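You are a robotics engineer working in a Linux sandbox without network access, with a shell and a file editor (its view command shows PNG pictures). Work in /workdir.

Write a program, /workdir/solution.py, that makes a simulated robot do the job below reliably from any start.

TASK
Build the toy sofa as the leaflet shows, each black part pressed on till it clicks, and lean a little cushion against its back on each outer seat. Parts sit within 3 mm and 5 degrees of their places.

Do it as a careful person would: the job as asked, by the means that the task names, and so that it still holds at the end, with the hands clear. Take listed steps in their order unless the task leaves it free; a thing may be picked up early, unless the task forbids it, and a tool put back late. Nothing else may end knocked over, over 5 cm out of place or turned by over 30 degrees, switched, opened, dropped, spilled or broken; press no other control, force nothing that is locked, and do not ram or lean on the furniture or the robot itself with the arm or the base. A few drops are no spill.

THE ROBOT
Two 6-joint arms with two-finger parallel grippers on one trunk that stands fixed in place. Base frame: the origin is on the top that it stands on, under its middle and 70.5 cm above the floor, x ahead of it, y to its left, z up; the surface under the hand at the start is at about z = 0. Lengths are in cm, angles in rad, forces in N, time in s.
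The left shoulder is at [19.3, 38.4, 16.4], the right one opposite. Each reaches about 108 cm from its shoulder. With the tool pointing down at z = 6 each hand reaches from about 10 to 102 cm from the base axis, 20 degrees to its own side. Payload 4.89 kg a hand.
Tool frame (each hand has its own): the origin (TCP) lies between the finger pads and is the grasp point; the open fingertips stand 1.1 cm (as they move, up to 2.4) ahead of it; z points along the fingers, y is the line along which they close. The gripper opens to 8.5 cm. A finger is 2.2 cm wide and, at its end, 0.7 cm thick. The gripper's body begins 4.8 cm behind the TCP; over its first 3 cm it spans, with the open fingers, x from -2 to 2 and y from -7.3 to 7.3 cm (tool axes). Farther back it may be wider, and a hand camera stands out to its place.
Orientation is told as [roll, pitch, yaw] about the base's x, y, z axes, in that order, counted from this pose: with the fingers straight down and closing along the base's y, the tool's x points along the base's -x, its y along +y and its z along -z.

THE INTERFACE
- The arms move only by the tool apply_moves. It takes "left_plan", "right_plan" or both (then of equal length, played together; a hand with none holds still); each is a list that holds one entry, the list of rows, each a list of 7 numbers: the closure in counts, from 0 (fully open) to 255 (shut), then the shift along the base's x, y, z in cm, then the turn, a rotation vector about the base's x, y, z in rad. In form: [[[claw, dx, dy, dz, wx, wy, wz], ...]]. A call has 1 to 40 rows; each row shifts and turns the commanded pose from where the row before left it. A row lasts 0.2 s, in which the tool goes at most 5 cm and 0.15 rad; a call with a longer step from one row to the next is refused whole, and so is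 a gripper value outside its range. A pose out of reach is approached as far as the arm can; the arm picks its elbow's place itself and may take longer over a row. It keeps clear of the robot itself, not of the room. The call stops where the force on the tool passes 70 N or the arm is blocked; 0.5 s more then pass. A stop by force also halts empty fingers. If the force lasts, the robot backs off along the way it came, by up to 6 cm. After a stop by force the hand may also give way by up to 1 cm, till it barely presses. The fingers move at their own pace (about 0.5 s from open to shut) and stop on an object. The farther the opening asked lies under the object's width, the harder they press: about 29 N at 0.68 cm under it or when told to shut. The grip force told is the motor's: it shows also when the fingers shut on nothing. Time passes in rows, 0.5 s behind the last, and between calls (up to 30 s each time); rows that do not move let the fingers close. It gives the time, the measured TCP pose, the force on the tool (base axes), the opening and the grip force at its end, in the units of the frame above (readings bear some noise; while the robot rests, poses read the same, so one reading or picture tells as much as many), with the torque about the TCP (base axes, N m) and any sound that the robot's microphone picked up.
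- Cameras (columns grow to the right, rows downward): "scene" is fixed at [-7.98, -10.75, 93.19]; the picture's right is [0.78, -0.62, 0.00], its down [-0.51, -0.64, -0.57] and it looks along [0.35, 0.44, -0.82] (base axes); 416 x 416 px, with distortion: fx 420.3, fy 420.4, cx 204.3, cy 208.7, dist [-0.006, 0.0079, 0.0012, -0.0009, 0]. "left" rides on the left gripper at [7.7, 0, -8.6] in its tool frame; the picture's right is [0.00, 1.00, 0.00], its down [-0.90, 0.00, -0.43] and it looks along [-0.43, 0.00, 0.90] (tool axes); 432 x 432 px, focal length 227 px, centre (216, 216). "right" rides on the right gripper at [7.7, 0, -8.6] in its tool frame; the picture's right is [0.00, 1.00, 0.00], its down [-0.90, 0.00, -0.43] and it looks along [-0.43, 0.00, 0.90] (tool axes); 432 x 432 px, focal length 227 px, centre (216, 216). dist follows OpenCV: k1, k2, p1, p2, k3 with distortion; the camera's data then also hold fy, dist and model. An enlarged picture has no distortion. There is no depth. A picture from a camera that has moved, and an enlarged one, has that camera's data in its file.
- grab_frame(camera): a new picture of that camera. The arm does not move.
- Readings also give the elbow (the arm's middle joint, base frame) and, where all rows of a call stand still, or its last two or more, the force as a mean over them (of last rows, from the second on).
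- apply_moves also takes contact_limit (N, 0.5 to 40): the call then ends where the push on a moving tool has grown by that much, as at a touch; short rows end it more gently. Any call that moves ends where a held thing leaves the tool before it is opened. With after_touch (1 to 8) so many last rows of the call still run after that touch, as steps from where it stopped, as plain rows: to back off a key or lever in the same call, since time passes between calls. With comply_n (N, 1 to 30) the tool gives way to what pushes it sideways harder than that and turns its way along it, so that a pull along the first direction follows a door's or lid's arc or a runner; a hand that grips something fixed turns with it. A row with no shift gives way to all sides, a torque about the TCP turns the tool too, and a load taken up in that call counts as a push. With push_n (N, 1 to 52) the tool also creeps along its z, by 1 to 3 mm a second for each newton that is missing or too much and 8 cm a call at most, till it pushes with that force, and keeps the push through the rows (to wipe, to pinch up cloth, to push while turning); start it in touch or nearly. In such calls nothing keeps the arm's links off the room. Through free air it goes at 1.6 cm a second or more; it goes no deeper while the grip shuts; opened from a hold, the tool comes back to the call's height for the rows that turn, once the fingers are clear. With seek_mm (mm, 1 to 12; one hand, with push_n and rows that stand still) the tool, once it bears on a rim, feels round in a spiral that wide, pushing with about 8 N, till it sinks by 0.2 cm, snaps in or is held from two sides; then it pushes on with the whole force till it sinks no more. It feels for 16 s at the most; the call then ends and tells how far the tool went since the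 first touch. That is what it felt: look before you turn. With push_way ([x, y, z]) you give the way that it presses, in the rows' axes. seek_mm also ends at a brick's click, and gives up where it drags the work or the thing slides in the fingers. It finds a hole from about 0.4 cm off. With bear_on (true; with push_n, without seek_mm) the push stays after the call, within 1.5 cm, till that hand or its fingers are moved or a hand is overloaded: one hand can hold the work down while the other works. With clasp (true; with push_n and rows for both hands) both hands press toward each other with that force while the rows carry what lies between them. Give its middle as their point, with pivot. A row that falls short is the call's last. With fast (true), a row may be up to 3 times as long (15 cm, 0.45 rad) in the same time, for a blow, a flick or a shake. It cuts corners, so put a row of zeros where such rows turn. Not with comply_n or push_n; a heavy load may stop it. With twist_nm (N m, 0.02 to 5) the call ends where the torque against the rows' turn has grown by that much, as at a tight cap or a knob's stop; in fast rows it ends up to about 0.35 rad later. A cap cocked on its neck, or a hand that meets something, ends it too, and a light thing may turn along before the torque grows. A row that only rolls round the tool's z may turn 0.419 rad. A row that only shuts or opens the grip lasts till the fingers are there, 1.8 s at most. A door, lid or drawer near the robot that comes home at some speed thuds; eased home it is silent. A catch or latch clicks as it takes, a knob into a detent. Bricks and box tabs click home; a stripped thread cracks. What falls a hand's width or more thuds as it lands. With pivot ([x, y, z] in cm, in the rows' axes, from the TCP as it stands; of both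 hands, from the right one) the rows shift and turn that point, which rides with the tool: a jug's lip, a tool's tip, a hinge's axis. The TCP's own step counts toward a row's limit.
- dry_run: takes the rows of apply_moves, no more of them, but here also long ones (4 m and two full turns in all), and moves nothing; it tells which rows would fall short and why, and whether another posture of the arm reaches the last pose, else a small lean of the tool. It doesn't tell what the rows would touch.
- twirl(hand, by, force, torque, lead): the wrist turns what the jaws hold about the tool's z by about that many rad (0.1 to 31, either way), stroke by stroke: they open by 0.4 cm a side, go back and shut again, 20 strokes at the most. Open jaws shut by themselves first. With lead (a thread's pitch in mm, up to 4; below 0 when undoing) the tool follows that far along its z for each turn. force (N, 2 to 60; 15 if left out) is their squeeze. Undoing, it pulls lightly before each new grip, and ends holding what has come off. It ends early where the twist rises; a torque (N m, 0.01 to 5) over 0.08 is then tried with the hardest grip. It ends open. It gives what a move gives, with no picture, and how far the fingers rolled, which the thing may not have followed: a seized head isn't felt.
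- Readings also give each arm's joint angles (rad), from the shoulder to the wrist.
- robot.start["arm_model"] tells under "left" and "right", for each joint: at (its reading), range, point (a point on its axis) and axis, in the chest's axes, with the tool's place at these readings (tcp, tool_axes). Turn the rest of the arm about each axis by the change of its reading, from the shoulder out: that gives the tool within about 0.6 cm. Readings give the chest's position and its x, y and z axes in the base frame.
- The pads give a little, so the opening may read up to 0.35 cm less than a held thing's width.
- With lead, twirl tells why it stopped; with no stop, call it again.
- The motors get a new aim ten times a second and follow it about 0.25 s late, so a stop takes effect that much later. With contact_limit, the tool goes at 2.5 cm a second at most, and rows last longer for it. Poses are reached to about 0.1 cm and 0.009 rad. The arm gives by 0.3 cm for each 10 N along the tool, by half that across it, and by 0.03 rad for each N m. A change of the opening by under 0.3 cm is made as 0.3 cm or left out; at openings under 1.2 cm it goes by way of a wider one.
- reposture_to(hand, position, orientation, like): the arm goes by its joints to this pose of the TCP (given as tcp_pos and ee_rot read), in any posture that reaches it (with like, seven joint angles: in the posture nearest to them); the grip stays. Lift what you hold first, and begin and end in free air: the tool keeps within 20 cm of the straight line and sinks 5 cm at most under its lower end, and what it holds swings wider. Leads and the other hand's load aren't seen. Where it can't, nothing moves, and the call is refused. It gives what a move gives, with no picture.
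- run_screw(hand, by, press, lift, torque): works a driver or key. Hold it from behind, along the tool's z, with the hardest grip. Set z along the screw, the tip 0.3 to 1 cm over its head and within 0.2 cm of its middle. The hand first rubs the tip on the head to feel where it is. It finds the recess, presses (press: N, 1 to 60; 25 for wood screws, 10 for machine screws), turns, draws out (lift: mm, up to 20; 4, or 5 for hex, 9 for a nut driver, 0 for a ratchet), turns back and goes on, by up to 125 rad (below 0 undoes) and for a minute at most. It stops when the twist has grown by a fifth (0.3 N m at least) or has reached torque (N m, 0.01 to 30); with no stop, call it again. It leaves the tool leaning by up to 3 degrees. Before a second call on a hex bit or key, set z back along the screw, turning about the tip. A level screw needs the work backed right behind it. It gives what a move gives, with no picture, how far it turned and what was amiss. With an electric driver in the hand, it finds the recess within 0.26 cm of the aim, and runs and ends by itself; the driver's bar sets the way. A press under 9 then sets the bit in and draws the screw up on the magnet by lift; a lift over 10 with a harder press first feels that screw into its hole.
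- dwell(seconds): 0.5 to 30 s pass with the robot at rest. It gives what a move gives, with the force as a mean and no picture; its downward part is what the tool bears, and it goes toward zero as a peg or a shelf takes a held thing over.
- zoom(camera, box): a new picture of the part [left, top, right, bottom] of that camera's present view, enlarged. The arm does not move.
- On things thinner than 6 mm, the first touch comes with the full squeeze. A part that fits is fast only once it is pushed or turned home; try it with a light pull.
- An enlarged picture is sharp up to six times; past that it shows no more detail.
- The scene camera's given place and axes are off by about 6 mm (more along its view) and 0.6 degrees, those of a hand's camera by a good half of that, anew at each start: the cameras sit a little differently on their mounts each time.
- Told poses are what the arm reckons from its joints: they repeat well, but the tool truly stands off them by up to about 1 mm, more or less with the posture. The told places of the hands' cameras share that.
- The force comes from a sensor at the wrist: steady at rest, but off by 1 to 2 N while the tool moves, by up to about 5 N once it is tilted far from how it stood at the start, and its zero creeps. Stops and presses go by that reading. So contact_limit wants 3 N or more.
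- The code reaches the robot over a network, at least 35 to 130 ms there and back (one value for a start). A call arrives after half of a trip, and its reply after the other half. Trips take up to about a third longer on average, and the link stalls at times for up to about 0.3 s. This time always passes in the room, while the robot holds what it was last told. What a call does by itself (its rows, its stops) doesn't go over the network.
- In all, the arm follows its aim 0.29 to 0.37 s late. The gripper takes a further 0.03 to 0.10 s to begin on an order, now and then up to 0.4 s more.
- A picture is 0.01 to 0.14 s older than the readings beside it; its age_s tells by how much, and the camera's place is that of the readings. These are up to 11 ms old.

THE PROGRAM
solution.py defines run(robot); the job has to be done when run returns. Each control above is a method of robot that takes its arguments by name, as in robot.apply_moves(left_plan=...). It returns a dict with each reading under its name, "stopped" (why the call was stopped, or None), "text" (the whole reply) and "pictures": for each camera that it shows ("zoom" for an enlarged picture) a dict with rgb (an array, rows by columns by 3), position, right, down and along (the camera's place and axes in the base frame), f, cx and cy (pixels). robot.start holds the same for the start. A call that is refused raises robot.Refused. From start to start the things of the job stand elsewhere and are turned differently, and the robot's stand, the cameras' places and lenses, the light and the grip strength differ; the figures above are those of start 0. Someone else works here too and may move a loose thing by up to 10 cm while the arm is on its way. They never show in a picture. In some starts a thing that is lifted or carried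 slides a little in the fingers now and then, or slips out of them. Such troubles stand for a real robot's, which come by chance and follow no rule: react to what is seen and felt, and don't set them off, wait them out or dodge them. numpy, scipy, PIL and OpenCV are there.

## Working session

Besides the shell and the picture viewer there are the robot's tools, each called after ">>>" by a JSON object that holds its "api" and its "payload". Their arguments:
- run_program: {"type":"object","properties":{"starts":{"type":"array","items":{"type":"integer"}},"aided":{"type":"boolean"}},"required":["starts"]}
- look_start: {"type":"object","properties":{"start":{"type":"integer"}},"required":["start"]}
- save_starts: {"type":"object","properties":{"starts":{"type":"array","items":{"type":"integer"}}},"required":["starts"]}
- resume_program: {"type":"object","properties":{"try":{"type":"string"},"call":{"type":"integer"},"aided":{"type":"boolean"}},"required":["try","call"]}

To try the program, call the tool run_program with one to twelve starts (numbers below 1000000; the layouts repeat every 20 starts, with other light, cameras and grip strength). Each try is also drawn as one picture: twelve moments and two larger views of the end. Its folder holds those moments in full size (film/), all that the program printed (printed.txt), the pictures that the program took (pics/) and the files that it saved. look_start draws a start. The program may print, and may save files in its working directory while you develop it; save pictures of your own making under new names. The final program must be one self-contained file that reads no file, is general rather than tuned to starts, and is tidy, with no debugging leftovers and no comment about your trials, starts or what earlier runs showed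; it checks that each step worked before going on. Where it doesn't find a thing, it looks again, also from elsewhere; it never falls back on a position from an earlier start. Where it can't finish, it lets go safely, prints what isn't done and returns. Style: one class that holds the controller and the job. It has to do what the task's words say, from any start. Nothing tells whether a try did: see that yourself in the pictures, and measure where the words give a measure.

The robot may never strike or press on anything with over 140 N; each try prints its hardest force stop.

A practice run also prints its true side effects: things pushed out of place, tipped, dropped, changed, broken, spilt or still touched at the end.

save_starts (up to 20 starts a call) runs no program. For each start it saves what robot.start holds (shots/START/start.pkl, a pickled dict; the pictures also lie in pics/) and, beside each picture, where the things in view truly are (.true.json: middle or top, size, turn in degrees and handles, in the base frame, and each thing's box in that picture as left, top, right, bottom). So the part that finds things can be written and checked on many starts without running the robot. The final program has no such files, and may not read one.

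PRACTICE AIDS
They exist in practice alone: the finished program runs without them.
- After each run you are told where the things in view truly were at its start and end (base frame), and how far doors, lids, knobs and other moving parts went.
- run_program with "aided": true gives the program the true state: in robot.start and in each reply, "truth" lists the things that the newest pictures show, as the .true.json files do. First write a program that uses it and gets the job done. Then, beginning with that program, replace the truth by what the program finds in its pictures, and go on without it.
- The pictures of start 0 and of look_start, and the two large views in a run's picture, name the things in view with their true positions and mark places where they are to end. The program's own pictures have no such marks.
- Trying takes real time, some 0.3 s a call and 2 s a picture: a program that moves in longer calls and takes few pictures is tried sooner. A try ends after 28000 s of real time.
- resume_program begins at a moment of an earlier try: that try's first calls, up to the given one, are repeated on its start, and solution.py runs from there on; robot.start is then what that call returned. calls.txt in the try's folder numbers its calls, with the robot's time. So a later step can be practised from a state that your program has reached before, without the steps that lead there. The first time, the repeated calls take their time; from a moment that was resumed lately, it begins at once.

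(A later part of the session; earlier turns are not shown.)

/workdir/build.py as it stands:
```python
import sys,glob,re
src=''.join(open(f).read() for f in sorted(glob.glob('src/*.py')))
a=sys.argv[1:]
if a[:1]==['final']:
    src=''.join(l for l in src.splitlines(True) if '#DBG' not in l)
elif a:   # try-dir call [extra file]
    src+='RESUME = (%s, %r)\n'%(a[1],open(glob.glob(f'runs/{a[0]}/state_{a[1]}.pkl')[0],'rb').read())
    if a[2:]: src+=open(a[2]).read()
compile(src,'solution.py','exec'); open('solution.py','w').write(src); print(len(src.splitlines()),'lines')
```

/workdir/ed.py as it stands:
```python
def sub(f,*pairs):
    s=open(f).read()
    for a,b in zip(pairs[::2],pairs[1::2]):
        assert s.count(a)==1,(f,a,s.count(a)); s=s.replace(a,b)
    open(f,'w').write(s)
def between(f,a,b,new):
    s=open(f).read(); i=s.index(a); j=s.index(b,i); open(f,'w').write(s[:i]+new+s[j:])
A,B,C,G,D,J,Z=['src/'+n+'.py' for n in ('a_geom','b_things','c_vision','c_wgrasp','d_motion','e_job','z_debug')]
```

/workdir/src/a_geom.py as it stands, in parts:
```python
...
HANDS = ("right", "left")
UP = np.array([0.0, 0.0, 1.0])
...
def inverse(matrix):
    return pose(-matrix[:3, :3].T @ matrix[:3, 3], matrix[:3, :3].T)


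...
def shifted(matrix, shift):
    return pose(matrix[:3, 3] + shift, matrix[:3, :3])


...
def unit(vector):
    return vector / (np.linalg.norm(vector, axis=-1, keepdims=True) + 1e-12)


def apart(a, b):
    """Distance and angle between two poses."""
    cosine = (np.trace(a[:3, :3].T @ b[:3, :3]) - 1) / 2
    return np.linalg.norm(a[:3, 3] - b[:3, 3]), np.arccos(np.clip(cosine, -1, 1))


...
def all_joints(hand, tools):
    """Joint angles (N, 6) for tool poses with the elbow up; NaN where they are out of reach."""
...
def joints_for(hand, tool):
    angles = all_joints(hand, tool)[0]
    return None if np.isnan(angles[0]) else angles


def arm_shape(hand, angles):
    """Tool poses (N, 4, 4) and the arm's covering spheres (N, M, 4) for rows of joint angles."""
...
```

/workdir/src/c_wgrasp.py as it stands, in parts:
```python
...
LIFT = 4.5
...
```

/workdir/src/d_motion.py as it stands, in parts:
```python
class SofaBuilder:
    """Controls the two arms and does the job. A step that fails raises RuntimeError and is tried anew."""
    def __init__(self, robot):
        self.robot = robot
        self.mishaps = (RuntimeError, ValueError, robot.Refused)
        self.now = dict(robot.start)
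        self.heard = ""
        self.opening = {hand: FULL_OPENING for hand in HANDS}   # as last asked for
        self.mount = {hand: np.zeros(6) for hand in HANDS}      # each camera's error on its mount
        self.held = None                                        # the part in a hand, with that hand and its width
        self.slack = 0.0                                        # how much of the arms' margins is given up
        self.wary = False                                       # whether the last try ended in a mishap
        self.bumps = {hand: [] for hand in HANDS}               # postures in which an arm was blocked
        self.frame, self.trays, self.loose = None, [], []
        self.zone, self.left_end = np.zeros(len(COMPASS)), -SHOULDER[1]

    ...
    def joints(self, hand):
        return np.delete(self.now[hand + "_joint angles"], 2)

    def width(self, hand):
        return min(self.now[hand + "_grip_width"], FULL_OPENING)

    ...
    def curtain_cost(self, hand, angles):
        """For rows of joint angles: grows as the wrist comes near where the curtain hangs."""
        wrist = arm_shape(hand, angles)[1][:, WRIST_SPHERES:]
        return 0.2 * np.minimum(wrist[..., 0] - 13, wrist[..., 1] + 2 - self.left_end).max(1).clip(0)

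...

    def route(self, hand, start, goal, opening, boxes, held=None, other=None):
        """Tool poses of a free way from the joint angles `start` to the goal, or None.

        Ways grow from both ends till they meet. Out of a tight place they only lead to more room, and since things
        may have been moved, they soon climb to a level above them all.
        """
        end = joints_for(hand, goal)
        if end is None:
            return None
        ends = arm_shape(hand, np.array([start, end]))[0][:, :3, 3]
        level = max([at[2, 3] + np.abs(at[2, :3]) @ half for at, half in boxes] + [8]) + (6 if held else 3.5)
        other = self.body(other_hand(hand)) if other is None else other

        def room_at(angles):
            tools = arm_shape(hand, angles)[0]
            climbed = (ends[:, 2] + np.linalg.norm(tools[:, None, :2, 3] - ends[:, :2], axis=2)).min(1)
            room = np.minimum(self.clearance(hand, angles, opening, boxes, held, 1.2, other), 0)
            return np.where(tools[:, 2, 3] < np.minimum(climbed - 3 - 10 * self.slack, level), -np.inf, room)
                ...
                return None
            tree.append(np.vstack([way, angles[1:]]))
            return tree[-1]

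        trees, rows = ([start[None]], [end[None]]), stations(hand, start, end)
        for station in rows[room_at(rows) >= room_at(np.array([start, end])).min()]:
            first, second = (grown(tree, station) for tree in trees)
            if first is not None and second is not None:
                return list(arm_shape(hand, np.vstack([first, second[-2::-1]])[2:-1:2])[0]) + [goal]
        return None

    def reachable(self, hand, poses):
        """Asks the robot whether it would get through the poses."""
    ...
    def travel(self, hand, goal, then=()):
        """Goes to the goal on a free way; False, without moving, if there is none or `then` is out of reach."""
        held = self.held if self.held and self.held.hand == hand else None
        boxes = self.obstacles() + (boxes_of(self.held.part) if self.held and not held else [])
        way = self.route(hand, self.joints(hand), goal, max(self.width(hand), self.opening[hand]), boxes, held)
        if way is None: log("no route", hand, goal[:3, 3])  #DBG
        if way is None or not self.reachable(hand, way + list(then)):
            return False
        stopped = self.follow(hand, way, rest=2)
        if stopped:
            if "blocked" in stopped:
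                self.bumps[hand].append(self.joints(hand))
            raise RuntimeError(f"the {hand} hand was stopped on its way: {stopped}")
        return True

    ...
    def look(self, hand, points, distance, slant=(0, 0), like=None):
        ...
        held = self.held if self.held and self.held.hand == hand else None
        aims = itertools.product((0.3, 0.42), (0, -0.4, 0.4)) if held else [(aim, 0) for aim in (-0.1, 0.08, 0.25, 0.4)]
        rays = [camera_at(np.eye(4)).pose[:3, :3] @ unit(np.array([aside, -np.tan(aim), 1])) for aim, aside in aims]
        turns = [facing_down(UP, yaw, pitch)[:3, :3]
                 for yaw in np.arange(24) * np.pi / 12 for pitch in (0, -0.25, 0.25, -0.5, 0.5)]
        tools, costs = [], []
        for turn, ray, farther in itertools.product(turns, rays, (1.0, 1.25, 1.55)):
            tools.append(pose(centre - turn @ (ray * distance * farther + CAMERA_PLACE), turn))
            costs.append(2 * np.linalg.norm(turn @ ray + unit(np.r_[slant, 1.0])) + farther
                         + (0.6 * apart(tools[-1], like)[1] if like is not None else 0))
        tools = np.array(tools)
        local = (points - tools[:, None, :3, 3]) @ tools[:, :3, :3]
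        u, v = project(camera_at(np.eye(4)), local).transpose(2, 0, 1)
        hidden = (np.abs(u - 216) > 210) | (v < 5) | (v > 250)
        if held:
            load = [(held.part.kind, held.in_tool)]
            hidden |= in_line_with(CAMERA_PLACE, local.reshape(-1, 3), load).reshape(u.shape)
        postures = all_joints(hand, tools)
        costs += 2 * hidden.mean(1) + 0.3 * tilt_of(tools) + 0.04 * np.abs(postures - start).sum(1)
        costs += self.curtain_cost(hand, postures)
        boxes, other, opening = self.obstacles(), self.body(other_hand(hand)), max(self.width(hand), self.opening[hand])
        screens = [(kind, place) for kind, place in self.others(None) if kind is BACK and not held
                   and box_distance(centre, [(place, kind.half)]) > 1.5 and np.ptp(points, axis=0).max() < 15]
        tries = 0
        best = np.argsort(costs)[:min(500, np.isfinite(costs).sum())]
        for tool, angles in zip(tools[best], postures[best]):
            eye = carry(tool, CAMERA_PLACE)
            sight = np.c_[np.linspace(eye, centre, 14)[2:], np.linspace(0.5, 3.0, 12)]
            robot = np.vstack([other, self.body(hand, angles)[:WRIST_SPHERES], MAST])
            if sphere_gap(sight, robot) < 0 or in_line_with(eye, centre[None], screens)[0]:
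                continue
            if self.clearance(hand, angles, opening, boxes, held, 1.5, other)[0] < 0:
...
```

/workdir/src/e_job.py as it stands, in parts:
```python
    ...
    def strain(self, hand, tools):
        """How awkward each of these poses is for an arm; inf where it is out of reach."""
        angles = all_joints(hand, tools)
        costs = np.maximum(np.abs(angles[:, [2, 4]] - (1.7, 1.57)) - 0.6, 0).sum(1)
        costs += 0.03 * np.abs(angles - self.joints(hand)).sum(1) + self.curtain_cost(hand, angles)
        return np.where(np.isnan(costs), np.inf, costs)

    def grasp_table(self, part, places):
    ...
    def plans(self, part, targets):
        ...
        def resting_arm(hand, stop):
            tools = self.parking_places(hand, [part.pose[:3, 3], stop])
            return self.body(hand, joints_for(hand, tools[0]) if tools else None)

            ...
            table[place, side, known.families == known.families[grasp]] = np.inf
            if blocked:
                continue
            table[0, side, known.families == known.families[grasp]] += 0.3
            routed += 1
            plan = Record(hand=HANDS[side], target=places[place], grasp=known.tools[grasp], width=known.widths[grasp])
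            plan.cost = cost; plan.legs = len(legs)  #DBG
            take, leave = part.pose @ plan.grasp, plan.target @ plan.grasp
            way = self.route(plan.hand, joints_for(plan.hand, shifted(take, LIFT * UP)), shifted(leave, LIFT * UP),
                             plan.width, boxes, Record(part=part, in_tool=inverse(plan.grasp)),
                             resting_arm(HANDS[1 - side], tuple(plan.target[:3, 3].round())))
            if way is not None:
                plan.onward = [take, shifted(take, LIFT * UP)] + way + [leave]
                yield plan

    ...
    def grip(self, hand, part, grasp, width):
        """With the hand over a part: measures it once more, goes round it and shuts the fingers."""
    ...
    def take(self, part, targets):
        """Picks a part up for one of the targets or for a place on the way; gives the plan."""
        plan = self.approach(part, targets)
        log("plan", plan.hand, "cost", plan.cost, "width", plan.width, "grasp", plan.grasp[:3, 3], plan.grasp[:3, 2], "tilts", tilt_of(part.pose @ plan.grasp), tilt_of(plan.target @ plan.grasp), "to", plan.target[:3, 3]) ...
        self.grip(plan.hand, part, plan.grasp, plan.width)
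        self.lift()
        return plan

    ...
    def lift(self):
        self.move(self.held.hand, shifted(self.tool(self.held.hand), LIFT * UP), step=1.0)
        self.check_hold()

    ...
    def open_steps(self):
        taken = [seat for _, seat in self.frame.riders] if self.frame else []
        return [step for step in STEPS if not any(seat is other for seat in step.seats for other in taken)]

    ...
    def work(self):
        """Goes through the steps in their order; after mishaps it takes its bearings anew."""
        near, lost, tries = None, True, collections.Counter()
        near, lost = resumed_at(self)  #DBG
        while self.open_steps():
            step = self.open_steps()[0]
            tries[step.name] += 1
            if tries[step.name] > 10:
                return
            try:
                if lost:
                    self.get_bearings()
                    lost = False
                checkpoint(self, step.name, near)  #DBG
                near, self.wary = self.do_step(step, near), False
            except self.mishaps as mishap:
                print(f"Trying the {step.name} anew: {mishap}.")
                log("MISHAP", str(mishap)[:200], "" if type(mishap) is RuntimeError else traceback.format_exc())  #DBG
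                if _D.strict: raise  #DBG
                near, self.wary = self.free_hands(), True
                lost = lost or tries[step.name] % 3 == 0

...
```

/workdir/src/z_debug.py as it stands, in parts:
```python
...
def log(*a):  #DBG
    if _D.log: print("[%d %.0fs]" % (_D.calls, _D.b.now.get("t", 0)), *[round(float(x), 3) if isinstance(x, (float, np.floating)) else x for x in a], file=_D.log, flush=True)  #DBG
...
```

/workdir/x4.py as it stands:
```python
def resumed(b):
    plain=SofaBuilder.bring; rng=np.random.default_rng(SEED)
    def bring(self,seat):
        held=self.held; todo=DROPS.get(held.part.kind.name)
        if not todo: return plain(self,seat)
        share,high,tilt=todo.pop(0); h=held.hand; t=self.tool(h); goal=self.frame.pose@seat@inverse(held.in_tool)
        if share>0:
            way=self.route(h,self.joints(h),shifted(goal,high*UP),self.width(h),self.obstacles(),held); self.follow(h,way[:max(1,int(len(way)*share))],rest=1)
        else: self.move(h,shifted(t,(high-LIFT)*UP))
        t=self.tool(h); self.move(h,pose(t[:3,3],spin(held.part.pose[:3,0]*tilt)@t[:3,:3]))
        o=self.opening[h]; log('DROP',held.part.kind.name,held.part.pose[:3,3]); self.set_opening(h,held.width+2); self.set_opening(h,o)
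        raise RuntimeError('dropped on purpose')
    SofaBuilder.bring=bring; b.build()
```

```bash
cd /workdir && cat > e6.py <<'EOF'
exec(open('ed.py').read())
sub(D,
'''    def route(self, hand, start, goal, opening, boxes, held=None, other=None):
        """Tool poses of a free way from the joint angles `start` to the goal, or None.
''','''    def routes(self, hand, start, goal, opening, boxes, held=None, other=None):
        """Free ways from the joint angles `start` to the goal, as lists of tool poses; the plainest first.
''',
'''        if end is None:
            return None
        ends =''','''        if end is None:
            return
        ends =''',
'''                return list(arm_shape(hand, np.vstack([first, second[-2::-1]])[2:-1:2])[0]) + [goal]
        return None
''','''                yield list(arm_shape(hand, np.vstack([first, second[-2::-1]])[2:-1:2])[0]) + [goal]
''',
'''        way = self.route(hand, self.joints(hand), goal, max(self.width(hand), self.opening[hand]), boxes, held)
        if way is None: log("no route", hand, goal[:3, 3])  #DBG
        if way is None or not self.reachable(hand, way + list(then)):
            return False
''','''        ways = self.routes(hand, self.joints(hand), goal, max(self.width(hand), self.opening[hand]), boxes, held)
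        way = next((way for way in itertools.islice(ways, 0, 8, 2) if self.reachable(hand, way + list(then))), None)
        if way is None:
            log("no route", hand, goal[:3, 3])  #DBG
            return False
''',
'''        costs += self.curtain_cost(hand, postures)
        boxes''','''        costs += self.curtain_cost(hand, postures)
        if like is not None:
            costs += 0.6 * np.array([apart(tool, like)[1] for tool in tools])
            costs += 0.15 * np.nan_to_num(np.abs(postures - all_joints(hand, like))[:, 5])
        boxes''',
'''            costs.append(2 * np.linalg.norm(turn @ ray + unit(np.r_[slant, 1.0])) + farther
                         + (0.6 * apart(tools[-1], like)[1] if like is not None else 0))
''','''            costs.append(2 * np.linalg.norm(turn @ ray + unit(np.r_[slant, 1.0])) + farther)
''',
'''        self.frame, self.trays, self.loose = None, [], []
''','''        self.tried = {hand: [] for hand in HANDS}               # tool poses planned so far for the present step
        self.frame, self.trays, self.loose = None, [], []
''')
sub(J,
'''        """How awkward each of these poses is for an arm; inf where it is out of reach."""
''','''        """How awkward each of these poses is for an arm, the more so if it has failed there; inf if out of reach."""
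''',
'''        return np.where(np.isnan(costs), np.inf, costs)
''','''        tries = sum(np.abs((tools - tried) * (1, 1, 1, 0.15)).max((1, 2)) < 0.35 for tried in self.tried[hand])
        return np.where(np.isnan(costs), np.inf, costs + np.maximum(tries - 1, 0))
''',
'''            way = self.route(plan.hand, joints_for(plan.hand, shifted(take, LIFT * UP)), shifted(leave, LIFT * UP),
                             plan.width, boxes, Record(part=part, in_tool=inverse(plan.grasp)),
                             resting_arm(HANDS[1 - side], tuple(plan.target[:3, 3].round())))
            if way is not None:
''','''            ways = self.routes(plan.hand, joints_for(plan.hand, shifted(take, LIFT * UP)), shifted(leave, LIFT * UP),
                               plan.width, boxes, Record(part=part, in_tool=inverse(plan.grasp)),
                               resting_arm(HANDS[1 - side], tuple(plan.target[:3, 3].round())))
            for way in itertools.islice(ways, 1):
''',
'''        self.grip(plan.hand, part, plan.grasp, plan.width)
        self.lift()
''','''        self.tried[plan.hand] += [part.pose @ plan.grasp, plan.target @ plan.grasp]
        self.grip(plan.hand, part, plan.grasp, plan.width)
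        self.lift()
''',
'''            tries[step.name] += 1
''','''            if step.name not in tries:
                self.tried = {hand: [] for hand in HANDS}
            tries[step.name] += 1
''')
EOF
python3 e6.py && sed -i 's/way=self.route(h,self.joints(h),shifted(goal,high\*UP),self.width(h),self.obstacles(),held);/way=next(self.routes(h,self.joints(h),shifted(goal,high*UP),self.width(h),self.obstacles(),held));/' x4.py && cat > x.py <<'EOF'
_look=SofaBuilder.look
def look(self,hand,points,distance,slant=(0,0),like=None):
    keep=np.nan_to_num
    if like is not None and self.open_steps()[0].name=='right arm': np.nan_to_num=lambda a,**k: 0*keep(a) if np.shape(a)==(2160,) else keep(a,**k)
    try: return _look(self,hand,points,distance,slant,like)
    finally: np.nan_to_num=keep
SofaBuilder.look=look
EOF
python3 build.py 026_start27 198 x.py
```

```text
1828 lines
```

>>> {"api": "resume_program", "payload": {"try": "026_start27", "call": 198}}

```text
start 27: the program ran to its end; ended at 669 s after 172 calls; force stops 0; side effects: none; picture: runs/027_start27/film.png
truly, at the start (base frame, cm): toy sofa frame middle [32.1, 42.7, 1.8], turned 2.0 degrees; toy cushion middle [41.3, 24.8, 2.8], turned -85.0 degrees; toy cushion middle [42.0, 17.4, 2.8], turned -85.0 degrees; toy sofa seat middle [17.8, 17.5, 1.5], turned -81.0 degrees; toy sofa seat middle [26.2, 21.1, 1.5], turned -84.0 degrees; toy sofa seat middle [35.1, 19.1, 1.5], turned -87.0 degrees; toy sofa arm middle [19.6, 80.6, 2.8], turned -79.0 degrees; toy sofa back middle [28.7, 72.6, 4.2], turned -87.0 degrees; toy head roll middle [22.2, 71.7, 1.7], turned 45.0 degrees; pink and blue spiky ball middle [48.6, 81.9, 5.9], turned 13.0 degrees; yellow stacking ring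 middle [45.0, 2.5, 6.1], turned -90.0 degrees; teal fish ball middle [42.8, 73.4, 5.2], turned -90.0 degrees; orange stacking ring middle [45.0, 2.5, 4.3], turned -90.0 degrees; red stacking ring middle [45.0, 2.5, 2.5], turned -90.0 degrees; shape sorter lid middle [41.3, -16.5, 8.9], turned to -0.0 degrees (shut 0.0, open 115.0); ring stacker middle [45.0, 2.5, 7.2], turned -90.0 degrees
truly, at the end (base frame, cm): toy sofa frame middle [32.1, 42.7, 1.8], turned 2.0 degrees; toy cushion middle [37.9, 44.3, 6.7], turned 2.0 degrees; toy cushion middle [26.2, 43.9, 6.7], turned 2.0 degrees; toy sofa seat middle [32.1, 42.1, 3.4], turned -88.0 degrees; toy sofa seat middle [37.9, 42.3, 3.4], turned 2.0 degrees; toy sofa seat middle [26.3, 41.9, 3.4], turned 1.0 degrees; toy sofa arm middle [22.2, 41.3, 4.7], turned 2.0 degrees; toy sofa arm middle [42.1, 41.9, 4.7], turned -178.0 degrees; toy sofa back middle [32.0, 46.2, 6.1], turned 2.0 degrees; toy head roll middle [32.0, 46.2, 10.2], turned 1.0 degrees
truly, parts that move: shape sorter lid turns from 0 (shut) to 115 (open) degrees: -0 at the start, -0 to -0 on the way, -0 at the end; left birch drawer slides from 0 (shut) to 304 (open) mm: 0 at the start, 0 to 0 on the way, 0 at the end; top grey drawer slides from 0 (shut) to 296 (open) mm: 0 at the start, 0 to 0 on the way, 0 at the end; middle grey drawer slides from 0 (shut) to 296 (open) mm: 0 at the start, 0 to 0 on the way, 0 at the end
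Trying the right arm anew: no way was found to carry the arm.
The sofa is built.
```

```bash
cd /workdir && ls && wc -l src/*.py && tail -60 runs/027_start27/log.txt | cut -c1-220
```

```text
build.py
collect.py
data
dev.py
e1.py
e2.py
e3.py
e4.py
e5.py
e6.py
ed.py
ih.py
ih2.py
lg.sh
lib0.py
meas.py
mont.py
pics
pk.py
runs
shots
show.py
solution.py
src
src_bak1
src_bak2
src_bak3
src_bak4
start0
t1.py
t10.py
t11.py
t12.py
t13.py
t14.py
t15.py
t16.py
t17.py
t18.py
t19.py
t2.py
t20.py
t21.py
t22.py
t23.py
t24.py
t25.py
t26.py
t27.py
t27a.txt
t27b.txt
t28.py
t3.py
t4.py
t5.py
t6.py
t7.py
t8.py
t8a.txt
t9.py
util.py
v
x.py
x1.py
x2.py
x3.py
x4.py
x5.py
   244 src/a_geom.py
   128 src/b_things.py
   362 src/c_vision.py
   103 src/c_wgrasp.py
   287 src/d_motion.py
   650 src/e_job.py
    46 src/z_debug.py
  1820 total
[250 483s] in hand 17.4 0.87 0.81 [ 0.12 -0.05  1.07] 0.679 6.59
[251 483s] check frame 186.0 0.97 [ 0.06 -0.01 -0.  ] 0.045
[254 488s] lowered [ 0.06 -0.02  0.86] [-0.7, 0.7, 1.9] stopped in row 7 (left hand): the force on the tool changed by as much as was asked; the commanded pose now lies on the row's line, as far along as the tool got
[255 492s]   > stopped in row 4 (left hand): it sank and bears again, or is held from two sides; the commanded pose is now th snap 
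[255 492s] seek [-0.02  0.01 -0.19] ['the left tool went since the first touch: [-0.06, 0.01, -0.19]']
[257 495s] ===== back
[260 499s] stock [28.57 72.51] ba2(28.7,72.5,3.8)1.00 he2(22.2,71.7,1.7)0.99 cu2(41.2,24.9,2.8)0.96 cu2(41.9,17.5,2.8)0.93
[260 499s] inspected back [28.67 72.48  3.8 ] top [-0.  0.  1.] x [ 0.05 -1.    0.  ] proof 0.0 score 1.0
[262 504s] plan left cost 2.382 width 2.2 grasp [-0.    0.    2.07] [ 0.  0. -1.] tilts 0.0 0.0 to [32.01 46.18  5.7 ]
[263 504s] hover 97.8 0.969 [ 0.   -0.01 -0.01] 0.053
[266 510s] gripped 2.2 20.2 [0.0, 0.4, 0.6] [ 0.02 -0.02 -0.01]
[270 515s] check frame 302.6 0.86 [ 0.06  0.04 -0.01] 0.121
[271 515s] in hand 44.4 0.82 0.8 [0.03 0.01 0.08] 0.105 2.2
[274 518s] in hand 22.0 0.91 0.86 [ 0.03 -0.01  0.07] 0.166 2.2
[275 518s] check frame 135.0 0.95 [-0.04 -0.06 -0.  ] 0.161
[278 523s] lowered [0.06 0.09 0.85] [0.8, 0.3, 0.5] stopped in row 8 (left hand): the force on the tool changed by as much as was asked; the commanded pose now lies on the row's line, as far along as the tool got
[279 526s]   > stopped in row 4 (left hand): it sank and bears again, or is held from two sides; the commanded pose is now th snap 
[279 526s] seek [ 0.03  0.01 -0.17] ['the left tool went since the first touch: [-0.05, -0.03, -1.02]']
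[281 529s] ===== head roll
[284 534s] stock [22.15 71.71] he2(22.2,71.7,1.7)1.00 cu2(41.2,24.9,2.8)0.96 cu2(41.9,17.5,2.8)0.93
[284 534s] no route left [ 6.92 75.79 17.41]
[290 546s] inspected head roll [22.2  71.69  1.7 ] top [0. 0. 1.] x [-0.71 -0.7   0.  ] proof 0.0 score 0.999
[292 551s] plan left cost 2.497 width 2.2 grasp [-0.48  0.    1.79] [ 0.26  0.   -0.97] tilts 0.262 0.262 to [32.01 46.15 10.2 ]
[293 551s] hover 37.0 1.0 [-0.03 -0.04  0.  ] 0.196
[296 557s] gripped 2.2 19.5 [-0.1, 0.5, 0.7] [ 0.02  0.09 -0.02]
[300 563s] check frame 301.6 0.9 [-0.13 -0.02 -0.01] 0.174
[301 563s] in hand 0.0 0.0 0.0 [0. 0. 0.] 0.0 2.2
[304 565s] in hand 1.0 0.05 0.1 [0. 0. 0.] 0.0 2.2
[305 565s] check frame 179.6 0.98 [ 0.03 -0.01 -0.  ] 0.029
[307 570s]   > stopped in row 12 (left hand): the force on the tool changed by as much as was asked; the commanded pose now l snap 
[307 570s] lowered [-0.02 -0.01 -0.01] [-0.1, 0.9, 1.3] stopped in row 12 (left hand): the force on the tool changed by as much as was asked; the commanded pose now lies on the row's line, as far along as the tool got
[309 574s] ===== left cushion
[312 576s] stock [41.2  24.86] cu2(41.3,24.8,2.8)0.99 cu2(41.9,17.5,2.8)0.93
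[312 576s] inspected cushion [41.28 24.79  2.8 ] top [0. 0. 1.] x [ 0.08 -1.    0.  ] proof 0.0 score 0.987
[314 584s] plan left cost 4.6 width 4.6 grasp [ 0.   -1.22  2.62] [ 0.    0.26 -0.97] tilts 0.262 0.012 to [37.78 44.11  6.63]
[315 584s] hover 44.0 0.659 [-0.03  0.01 -0.01] 0.293
[318 590s] gripped 4.61 19.3 [-0.1, 0.3, 0.1] [0.   0.   0.08]
[322 596s] check frame 294.4 0.94 [ 0.03  0.05 -0.02] 0.071
[323 596s] in hand 31.0 1.0 1.0 [-0.   -0.01  0.05] 0.053 4.61
[326 598s] in hand 31.0 0.97 0.97 [ 0.02 -0.02  0.03] 0.099 4.61
[327 598s] check frame 210.2 0.96 [-0.01 -0.04 -0.01] 0.025
[329 603s] lowered [0.06 0.01 0.05] [0.2, 0.1, 0.9] stopped in row 12 (left hand): the force on the tool changed by as much as was asked; the commanded pose now lies on the row's line, as far along as the tool got
[334 609s] check frame 333.2 0.9 [-0.03  0.04 -0.01] 0.092
[337 611s] cushion 44.0 0.977 [5.82 1.4  5.04] lean 16.937 0.109 2.677
[337 611s] ===== right cushion
[340 614s] stock [41.88 17.48] cu2(42.0,17.4,2.8)1.00
[340 614s] inspected cushion [41.96 17.44  2.8 ] top [ 0. -0.  1.] x [ 0.09 -1.   -0.  ] proof 0.0 score 1.0
[344 628s] plan right cost 4.959 width 4.6 grasp [ 0.   -1.22  2.62] [ 0.    0.26 -0.97] tilts 0.262 0.012 to [26.18 43.77  6.63]
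[345 628s] hover 44.0 0.864 [ 0.09 -0.16 -0.01] 0.194
[348 633s] gripped 4.61 19.6 [-1.5, 0.1, 1.7] [-0.03  0.09  0.02]
[352 640s] check frame 325.4 0.94 [ 0.18 -0.08 -0.01] 0.289
[353 640s] in hand 30.0 0.5 1.0 [ 0.09 -0.04  0.56] 0.202 4.61
[356 642s] in hand 33.0 0.97 0.97 [ 0.1  -0.04  0.61] 0.099 4.61
[357 642s] check frame 250.6 0.83 [ 0.09 -0.04 -0.01] 0.063
[359 647s] lowered [ 0.   -0.01 -0.07] [-0.3, -0.5, 1.0] stopped in row 12 (right hand): the force on the tool changed by as much as was asked; the commanded pose now lies on the row's line, as far along as the tool got
[364 656s] check frame 328.6 0.96 [-0.08  0.05 -0.01] 0.021
[367 662s] cushion 44.0 1.0 [5.83 1.36 5.04] lean 16.941 0.071 2.629
[367 662s] cushion 44.0 1.0 [-5.78  1.36  5.04] lean 17.802 0.071 3.51
[367 662s] RESULT built
[369 669s] end; cpu 22.407 pics 43
```

```bash
cd /workdir && head -30 runs/027_start27/log.txt | cut -c1-260; cat src/d_motion.py
```

```text
[198 388s] ===== right arm
[201 392s] stock [19.61 80.53] ba2(28.6,72.5,3.8)0.94 ar2(19.7,80.6,2.8)0.99 he2(22.2,71.7,1.7)0.99 cu2(41.2,24.9,2.8)0.96 cu2(41.9,17.5,2.8)0.93
[201 392s] inspected arm [19.69 80.59  2.8 ] top [0. 0. 1.] x [ 0.19 -0.98  0.  ] proof 1.0 score 0.993
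[203 397s] plan left cost 3.328 width 6.6 grasp [0.5  0.   1.86] [-0.26  0.   -0.97] tilts 0.262 0.262 to [22.24 41.26  4.7 ]
[204 397s] hover 57.0 1.0 [-0.02 -0.05 -0.02] 0.159
[207 402s] gripped 6.59 20.1 [0.0, 0.1, 1.9] [-0.    0.02  0.1 ]
[211 412s] check frame 333.2 0.94 [-0.07 -0.01 -0.01] 0.035
[212 412s] in hand 48.2 1.0 1.0 [ 0.   -0.    0.07] 0.059 6.59
[213 412s] dry left [22.65 41.27 11.24] left hand would fall short: row 18, 19, 20, 21, 22 (row 18: the arm would meet the robot's body; short by 0.4 cm and 0.157 rad; another posture of the
[214 412s] dry left [22.65 41.27 11.24] left hand would fall short: row 20, 21, 22, 23 (row 20: the arm would meet the robot's body; short by 0.1 cm and 0.087 rad; another posture of the arm
[215 412s] dry left [22.65 41.27 11.24] left hand would fall short: row 20, 21, 22, 23, 24, 25 (row 20: the arm would meet the robot's body; short by 0.1 cm and 0.087 rad; another posture of
[216 412s] dry left [22.65 41.27 11.24] left hand would fall short: row 20, 21, 22, 23 (row 20: the arm would meet the robot's body; short by 0.1 cm and 0.087 rad; another posture of the arm
[216 412s] no route left [22.65 41.27 11.24]
[216 412s] MISHAP no way was found to carry the arm 
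[220 423s] in hand 49.2 1.0 1.0 [-0.06 -0.01  0.06] 0.223 6.59
[222 428s] lowered [ 0.03 -0.   -0.05] [0.1, 0.1, 1.8] stopped in row 12 (left hand): the force on the tool changed by as much as was asked; the commanded pose now lies on the row's line, as far along as the tool got
[225 434s] ===== right arm
[228 437s] stock [19.67 80.54] ba2(28.6,72.5,3.8)0.94 ar2(19.7,80.5,2.8)1.00 he2(22.2,71.7,1.7)0.99 cu2(41.2,24.9,2.8)0.96 cu2(41.9,17.5,2.8)0.93
[234 453s] propped 0.971 0.946 0.936 0.903 [19.66 80.56  2.77] 1.341 False
[234 453s] inspected arm [19.67 80.53  2.79] top [ 0. -0.  1.] x [ 0.19 -0.98 -0.  ] proof 3.0 score 0.936
[236 456s] plan left cost 3.197 width 6.6 grasp [0.5  0.   1.86] [-0.26  0.   -0.97] tilts 0.262 0.262 to [22.16 41.26  4.7 ]
[237 456s] hover 57.0 0.993 [ 0.02 -0.09 -0.02] 0.063
[240 462s] gripped 6.59 19.3 [0.3, 0.3, 1.6] [ 0.04 -0.01  0.04]
[244 472s] check frame 331.6 0.96 [-0.02  0.01 -0.01] 0.014
[245 472s] in hand 32.4 0.35 1.0 [ 0.16 -0.01  1.12] 0.641 6.59
[246 472s] dry left [22.77 41.32 12.23] left hand would fall short: row 18, 19, 20, 21, 22 (row 18: the arm would meet the robot's body; short by 0.2 cm and 0.087 rad; another posture of the
[250 483s] in hand 17.4 0.87 0.81 [ 0.12 -0.05  1.07] 0.679 6.59
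[251 483s] check frame 186.0 0.97 [ 0.06 -0.01 -0.  ] 0.045
[254 488s] lowered [ 0.06 -0.02  0.86] [-0.7, 0.7, 1.9] stopped in row 7 (left hand): the force on the tool changed by as much as was asked; the commanded pose now lies on the row's line, as far along as the tool got
[255 492s]   > stopped in row 4 (left hand): it sank and bears again, or is held from two sides; the commanded pose is now th snap 


class SofaBuilder:
    """Controls the two arms and does the job. A step that fails raises RuntimeError and is tried anew."""

    def __init__(self, robot):
        self.robot = robot
        self.mishaps = (RuntimeError, ValueError, robot.Refused)
        self.now = dict(robot.start)
        self.heard = ""
        self.opening = {hand: FULL_OPENING for hand in HANDS}   # as last asked for
        self.mount = {hand: np.zeros(6) for hand in HANDS}      # each camera's error on its mount
        self.held = None                                        # the part in a hand, with that hand and its width
        self.slack = 0.0                                        # how much of the arms' margins is given up
        self.wary = False                                       # whether the last try ended in a mishap
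        self.bumps = {hand: [] for hand in HANDS}               # postures in which an arm was blocked
        self.tried = {hand: [] for hand in HANDS}               # tool poses planned so far for the present step
        self.frame, self.trays, self.loose = None, [], []
        self.zone, self.left_end = np.zeros(len(COMPASS)), -SHOULDER[1]

    # ------------------------------------------------------------ readings and plain moves

    def tool(self, hand):
        turn = Rotation.from_euler("xyz", self.now[hand + "_ee_rot"]).as_matrix()
        return pose(self.now[hand + "_tcp_pos"], turn @ FINGERS_DOWN)

    def joints(self, hand):
        return np.delete(self.now[hand + "_joint angles"], 2)

    def width(self, hand):
        return min(self.now[hand + "_grip_width"], FULL_OPENING)

    def rows(self, hand, poses):
        claw = int(round(255 * (1 - self.opening[hand] / FULL_OPENING)))
        return [[claw, *(b[:3, 3] - a[:3, 3]).tolist(), *spin_of(b[:3, :3] @ a[:3, :3].T).tolist()]
                for a, b in zip([self.tool(hand)] + poses, poses)]

    def follow(self, hand, poses, rest=0, **options):
        """Moves the tool through the poses and rests for some rows; gives the reason if the move was stopped."""
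        rows = self.rows(hand, poses + (poses[-1:] or [self.tool(hand)]) * rest)
        for first in range(0, len(rows), 40):
            reply = self.robot.apply_moves(**{hand + "_plan": [rows[first:first + 40]]}, **options)
            self.now.update(reply)
            self.heard += str(reply.get("heard") or "")
            if self.held:
                self.held.part.pose = self.tool(self.held.hand) @ self.held.in_tool
            trace(self, hand, reply, options)  #DBG
            if reply["stopped"]:
                return reply["stopped"]
        return None

    def move(self, hand, goal, step=1.5, rest=1, **options):
        """A short straight move that has to get through."""
        stopped = self.follow(hand, line(self.tool(hand), goal, step, 0.1), rest, **options)
        if stopped:
            raise RuntimeError(f"the {hand} hand was stopped: {stopped}")

    def set_opening(self, hand, opening):
        self.opening[hand] = float(np.clip(opening, 0, FULL_OPENING))
        self.follow(hand, [], rest=3)

    # ------------------------------------------------------------ keeping clear

    def things(self):
        return ([self.frame] if self.frame else []) + self.trays + self.loose

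    def obstacles(self, without=None):
        return [box for thing in self.things() if thing is not without for box in boxes_of(thing)]

    def others(self, thing):
        """The parts that may hide or adjoin a thing in a picture."""
        carried = [self.held.part] if self.held else []
        return bodies_of([other for other in self.things() + carried if other is not thing])

    def mark_zone(self):
        """The zone spans the job's things and the table between them and the robot."""
        parts = [part for entry in PARTS.values() for part in self.candidates(entry.kind)]
        corners = np.vstack([carry(thing.pose, CORNERS * (thing.kind.half + 3 * (thing.kind.finish is not WOOD)))
                             for thing in [self.frame] + self.trays + parts])[:, :2]
        self.zone = (np.vstack([corners, corners * [0, 1]]) @ COMPASS.T).max(0)

    def room_gap(self, spheres):
        """Gap to what may stand outside the zone: toys, the leaflet ahead, and on the left a curtain and a wall."""
        x, y, z, radius = np.moveaxis(spheres, -1, 0)
        outside = (spheres[..., :2] @ COMPASS.T - self.zone).max(-1)
        gaps = [np.maximum(distance - outside, z - height) for distance, height in HEADROOM]
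        gaps += [np.maximum((z - 2 * (x - self.zone[0] - 1)) / np.sqrt(5), z - HEADROOM[-1][1]),
                 np.maximum(self.left_end + 8 - y, 23 - x), self.left_end + 18 - y]
        return (np.min(gaps, 0) - radius).min(-1)

    def curtain_cost(self, hand, angles):
        """For rows of joint angles: grows as the wrist comes near where the curtain hangs."""
        wrist = arm_shape(hand, angles)[1][:, WRIST_SPHERES:]
        return 0.2 * np.minimum(wrist[..., 0] - 13, wrist[..., 1] + 2 - self.left_end).max(1).clip(0)

    def body(self, hand, angles=None):
        """The spheres of an arm and its hand."""
        tools, arm = arm_shape(hand, self.joints(hand) if angles is None else angles)
        return np.concatenate([arm, moved_spheres(tools, hand_spheres(self.width(hand)))], 1)[0]

    def clearance(self, hand, angles, opening, boxes, held=None, margin=0.0, other=None):
        """For each row of joint angles, the room that is left; `other` are the other arm's spheres."""
        tools, arm = arm_shape(hand, angles)
        gripper = moved_spheres(tools, hand_spheres(opening))
        bulky, sunk = arm + BULK * (0, 0, 0, 1), arm - BULK * (0, 0, 1, 0)
        upper = bulky[:, 3:TRUNK_SPHERES]
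        firm = [box_gap(upper[:, :3], boxes), box_gap(bulky[:, TRUNK_SPHERES:], boxes),
                self.left_end + 21 - (upper[..., 1] + upper[..., 3]).max(1)]
        if held:
            part = moved_spheres(tools @ held.in_tool, box_spheres(held.part.kind.half))
            gripper = np.concatenate([gripper, part], 1)
            firm.append(sphere_gap(part, upper))
        every = np.concatenate([arm[:, 3:], gripper], 1)
        other = self.body(other_hand(hand)) if other is None else other
        spare = [self.room_gap(np.concatenate([sunk[:, TRUNK_SPHERES:], gripper], 1)), sphere_gap(every, other) - 1.8,
                 sphere_gap(every, MAST) - 0.5, sphere_gap(upper, MAST) + 0.2,
                 sphere_gap(np.concatenate([arm[:, -2:], gripper], 1), arm[:, :WRIST_SPHERES]) - 1.3,
                 sphere_gap(arm[:, WRIST_SPHERES + 1:], arm[:, :TRUNK_SPHERES])]
        spare += [10 * np.abs(angles[:, :3] - bump[:3]).max(1) - SLACK for bump in self.bumps[hand]]
        return np.min(firm + [box_gap(gripper, boxes) - margin, np.min(spare, 0) + self.slack], 0)

    def is_clear(self, hand, tools, opening, boxes, **options):
        """Whether the arm reaches all these poses in one posture, with nothing in its way."""
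        angles = all_joints(hand, tools)
        return np.ptp(angles, axis=0).max() < 2 and self.clearance(hand, angles, opening, boxes, **options).min() >= 0

    # ------------------------------------------------------------ ways through the air

    def routes(self, hand, start, goal, opening, boxes, held=None, other=None):
        """Free ways from the joint angles `start` to the goal, as lists of tool poses; the plainest first.

        Ways grow from both ends till they meet. Out of a tight place they only lead to more room, and since things
        may have been moved, they soon climb to a level above them all.
        """
        end = joints_for(hand, goal)
        if end is None:
            return
        ends = arm_shape(hand, np.array([start, end]))[0][:, :3, 3]
        level = max([at[2, 3] + np.abs(at[2, :3]) @ half for at, half in boxes] + [8]) + (6 if held else 3.5)
        other = self.body(other_hand(hand)) if other is None else other

        def room_at(angles):
            tools = arm_shape(hand, angles)[0]
            climbed = (ends[:, 2] + np.linalg.norm(tools[:, None, :2, 3] - ends[:, :2], axis=2)).min(1)
            room = np.minimum(self.clearance(hand, angles, opening, boxes, held, 1.2, other), 0)
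            return np.where(tools[:, 2, 3] < np.minimum(climbed - 3 - 10 * self.slack, level), -np.inf, room)

        def grown(tree, station):
            way = min(tree, key=lambda way: np.abs(way[-1] - station).sum())
            angles = swing(hand, way[-1], station)
            for rows in (angles[::5], angles):
                room = room_at(rows)
                if (room < np.maximum.accumulate(room) - 0.2).any():
                    return None
            if room[-1] < room[0] or not np.abs(all_joints(hand, arm_shape(hand, angles)[0]) - angles)[2:].max() < 0.1:
                return None
            tree.append(np.vstack([way, angles[1:]]))
            return tree[-1]

        trees, rows = ([start[None]], [end[None]]), stations(hand, start, end)
        for station in rows[room_at(rows) >= room_at(np.array([start, end])).min()]:
            first, second = (grown(tree, station) for tree in trees)
            if first is not None and second is not None:
                yield list(arm_shape(hand, np.vstack([first, second[-2::-1]])[2:-1:2])[0]) + [goal]

    def reachable(self, hand, poses):
        """Asks the robot whether it would get through the poses."""
        stride = len(poses) // 39 + 1
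        try:
            text = self.robot.dry_run(**{hand + "_plan": [self.rows(hand, poses[::-1][::stride][::-1])]})["text"]
        except self.robot.Refused as refusal:
            log("dry refused", refusal)  #DBG
            return False
        if "would fall short" in text: log("dry", hand, poses[-1][:3, 3], text[:150])  #DBG
        return "would fall short" not in text

    def travel(self, hand, goal, then=()):
        """Goes to the goal on a free way; False, without moving, if there is none or `then` is out of reach."""
        held = self.held if self.held and self.held.hand == hand else None
        boxes = self.obstacles() + (boxes_of(self.held.part) if self.held and not held else [])
        ways = self.routes(hand, self.joints(hand), goal, max(self.width(hand), self.opening[hand]), boxes, held)
        way = next((way for way in itertools.islice(ways, 0, 8, 2) if self.reachable(hand, way + list(then))), None)
        if way is None:
            log("no route", hand, goal[:3, 3])  #DBG
            return False
        stopped = self.follow(hand, way, rest=2)
        if stopped:
            if "blocked" in stopped:
                self.bumps[hand].append(self.joints(hand))
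            raise RuntimeError(f"the {hand} hand was stopped on its way: {stopped}")
        return True

    def parking_places(self, hand, points):
        """High tool poses in which an arm leaves the room over the points free, the best first."""
        side = 1 if hand == "left" else -1
        tools = [facing_down(shoulder_of(hand) + (24 * np.cos(angle), 24 * np.sin(angle), 39), angle)
                 for angle in side * np.radians([-60, -45, -20, 10, 35, 60, 90])]
        columns = np.array([[x, y, z, 0] for x, y, _ in points for z in (5, 15, 25, 35, 45)])
        boxes, base = self.obstacles(), self.body(other_hand(hand))[:3]
        tools = [tool for tool in tools if self.is_clear(hand, [tool], FULL_OPENING, boxes, other=base)]
        gaps = [min(sphere_gap(self.body(hand, joints_for(hand, tool))[3:], columns), 25)
                - 0.05 * apart(tool, self.tool(hand))[0] - 50 * self.curtain_cost(hand, joints_for(hand, tool))[0]
                for tool in tools]
        return [tools[k] for k in np.argsort(gaps)[::-1]]

    def park(self, hand, points):
        for tool in self.parking_places(hand, points):
            if apart(tool, self.tool(hand))[0] < 1 or self.travel(hand, tool):
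                return

    # ------------------------------------------------------------ looking

    def picture(self, hand, around=None):
        """A picture of a hand's camera, enlarged around the given points."""
        if around is None:
            reply = self.robot.grab_frame(camera=hand)
        else:
            pixels = project(camera_at(self.tool(hand)), around).clip(0, 432)
            half = np.clip(np.ptp(pixels, axis=0).max() / 2 + 8, 36, 215)
            u, v = np.clip((pixels.min(0) + pixels.max(0)) / 2, half, 432 - half)
            reply = self.robot.zoom(camera=hand, box=[float(k) for k in (u - half, v - half, u + half, v + half)])
        self.now.update(reply)
        data = reply["pictures"][hand if around is None else "zoom"]
        spheres = np.vstack([self.body(other_hand(hand)), self.body(hand)[:WRIST_SPHERES], MAST])
        keep_picture(data, hand, self.tool(hand), self.width(hand), self.mount[hand], spheres)  #DBG
        return make_view(data, hand, self.tool(hand), self.width(hand), self.mount[hand], spheres)

    def look(self, hand, points, distance, slant=(0, 0), like=None):
        """A picture of the points from about this distance, or None if the hand finds no place for that.

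        slant is the wished offset of the camera for each cm of its height; like is a wished turn of the tool.
        """
        centre, start = (points.min(0) + points.max(0)) / 2, self.joints(hand)
        held = self.held if self.held and self.held.hand == hand else None
        aims = itertools.product((0.3, 0.42), (0, -0.4, 0.4)) if held else [(aim, 0) for aim in (-0.1, 0.08, 0.25, 0.4)]
        rays = [camera_at(np.eye(4)).pose[:3, :3] @ unit(np.array([aside, -np.tan(aim), 1])) for aim, aside in aims]
        turns = [facing_down(UP, yaw, pitch)[:3, :3]
                 for yaw in np.arange(24) * np.pi / 12 for pitch in (0, -0.25, 0.25, -0.5, 0.5)]
        tools, costs = [], []
        for turn, ray, farther in itertools.product(turns, rays, (1.0, 1.25, 1.55)):
            tools.append(pose(centre - turn @ (ray * distance * farther + CAMERA_PLACE), turn))
            costs.append(2 * np.linalg.norm(turn @ ray + unit(np.r_[slant, 1.0])) + farther)
        tools = np.array(tools)
        local = (points - tools[:, None, :3, 3]) @ tools[:, :3, :3]
        u, v = project(camera_at(np.eye(4)), local).transpose(2, 0, 1)
        hidden = (np.abs(u - 216) > 210) | (v < 5) | (v > 250)
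        if held:
            load = [(held.part.kind, held.in_tool)]
            hidden |= in_line_with(CAMERA_PLACE, local.reshape(-1, 3), load).reshape(u.shape)
        postures = all_joints(hand, tools)
        costs += 2 * hidden.mean(1) + 0.3 * tilt_of(tools) + 0.04 * np.abs(postures - start).sum(1)
        costs += self.curtain_cost(hand, postures)
        if like is not None:
            costs += 0.6 * np.array([apart(tool, like)[1] for tool in tools])
            costs += 0.15 * np.nan_to_num(np.abs(postures - all_joints(hand, like))[:, 5])
        boxes, other, opening = self.obstacles(), self.body(other_hand(hand)), max(self.width(hand), self.opening[hand])
        screens = [(kind, place) for kind, place in self.others(None) if kind is BACK and not held
                   and box_distance(centre, [(place, kind.half)]) > 1.5 and np.ptp(points, axis=0).max() < 15]
        tries = 0
        best = np.argsort(costs)[:min(500, np.isfinite(costs).sum())]
        for tool, angles in zip(tools[best], postures[best]):
            eye = carry(tool, CAMERA_PLACE)
            sight = np.c_[np.linspace(eye, centre, 14)[2:], np.linspace(0.5, 3.0, 12)]
            robot = np.vstack([other, self.body(hand, angles)[:WRIST_SPHERES], MAST])
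            if sphere_gap(sight, robot) < 0 or in_line_with(eye, centre[None], screens)[0]:
                continue
            if self.clearance(hand, angles, opening, boxes, held, 1.5, other)[0] < 0:
                continue
            if self.travel(hand, tool):
                return self.picture(hand, points)
            tries += 1
            if tries == 6:
                break
        log("no look", hand, centre)  #DBG
        return None

    def look_with_any(self, points, distance, slant=(0, 0)):
        """Looks with the hand that suits the place, else with the other one."""
        centre = points.mean(0)
        ease = {hand: abs(np.linalg.norm((centre - shoulder_of(hand))[:2]) - 48) + 0.5 * self.tool(hand)[2, 3]
                for hand in HANDS}
        for hand in [self.held.hand] if self.held else sorted(HANDS, key=ease.get):
            self.park(other_hand(hand), [centre])
            view = self.look(hand, points, distance, slant)
            if view is not None:
                return view
        return None
```

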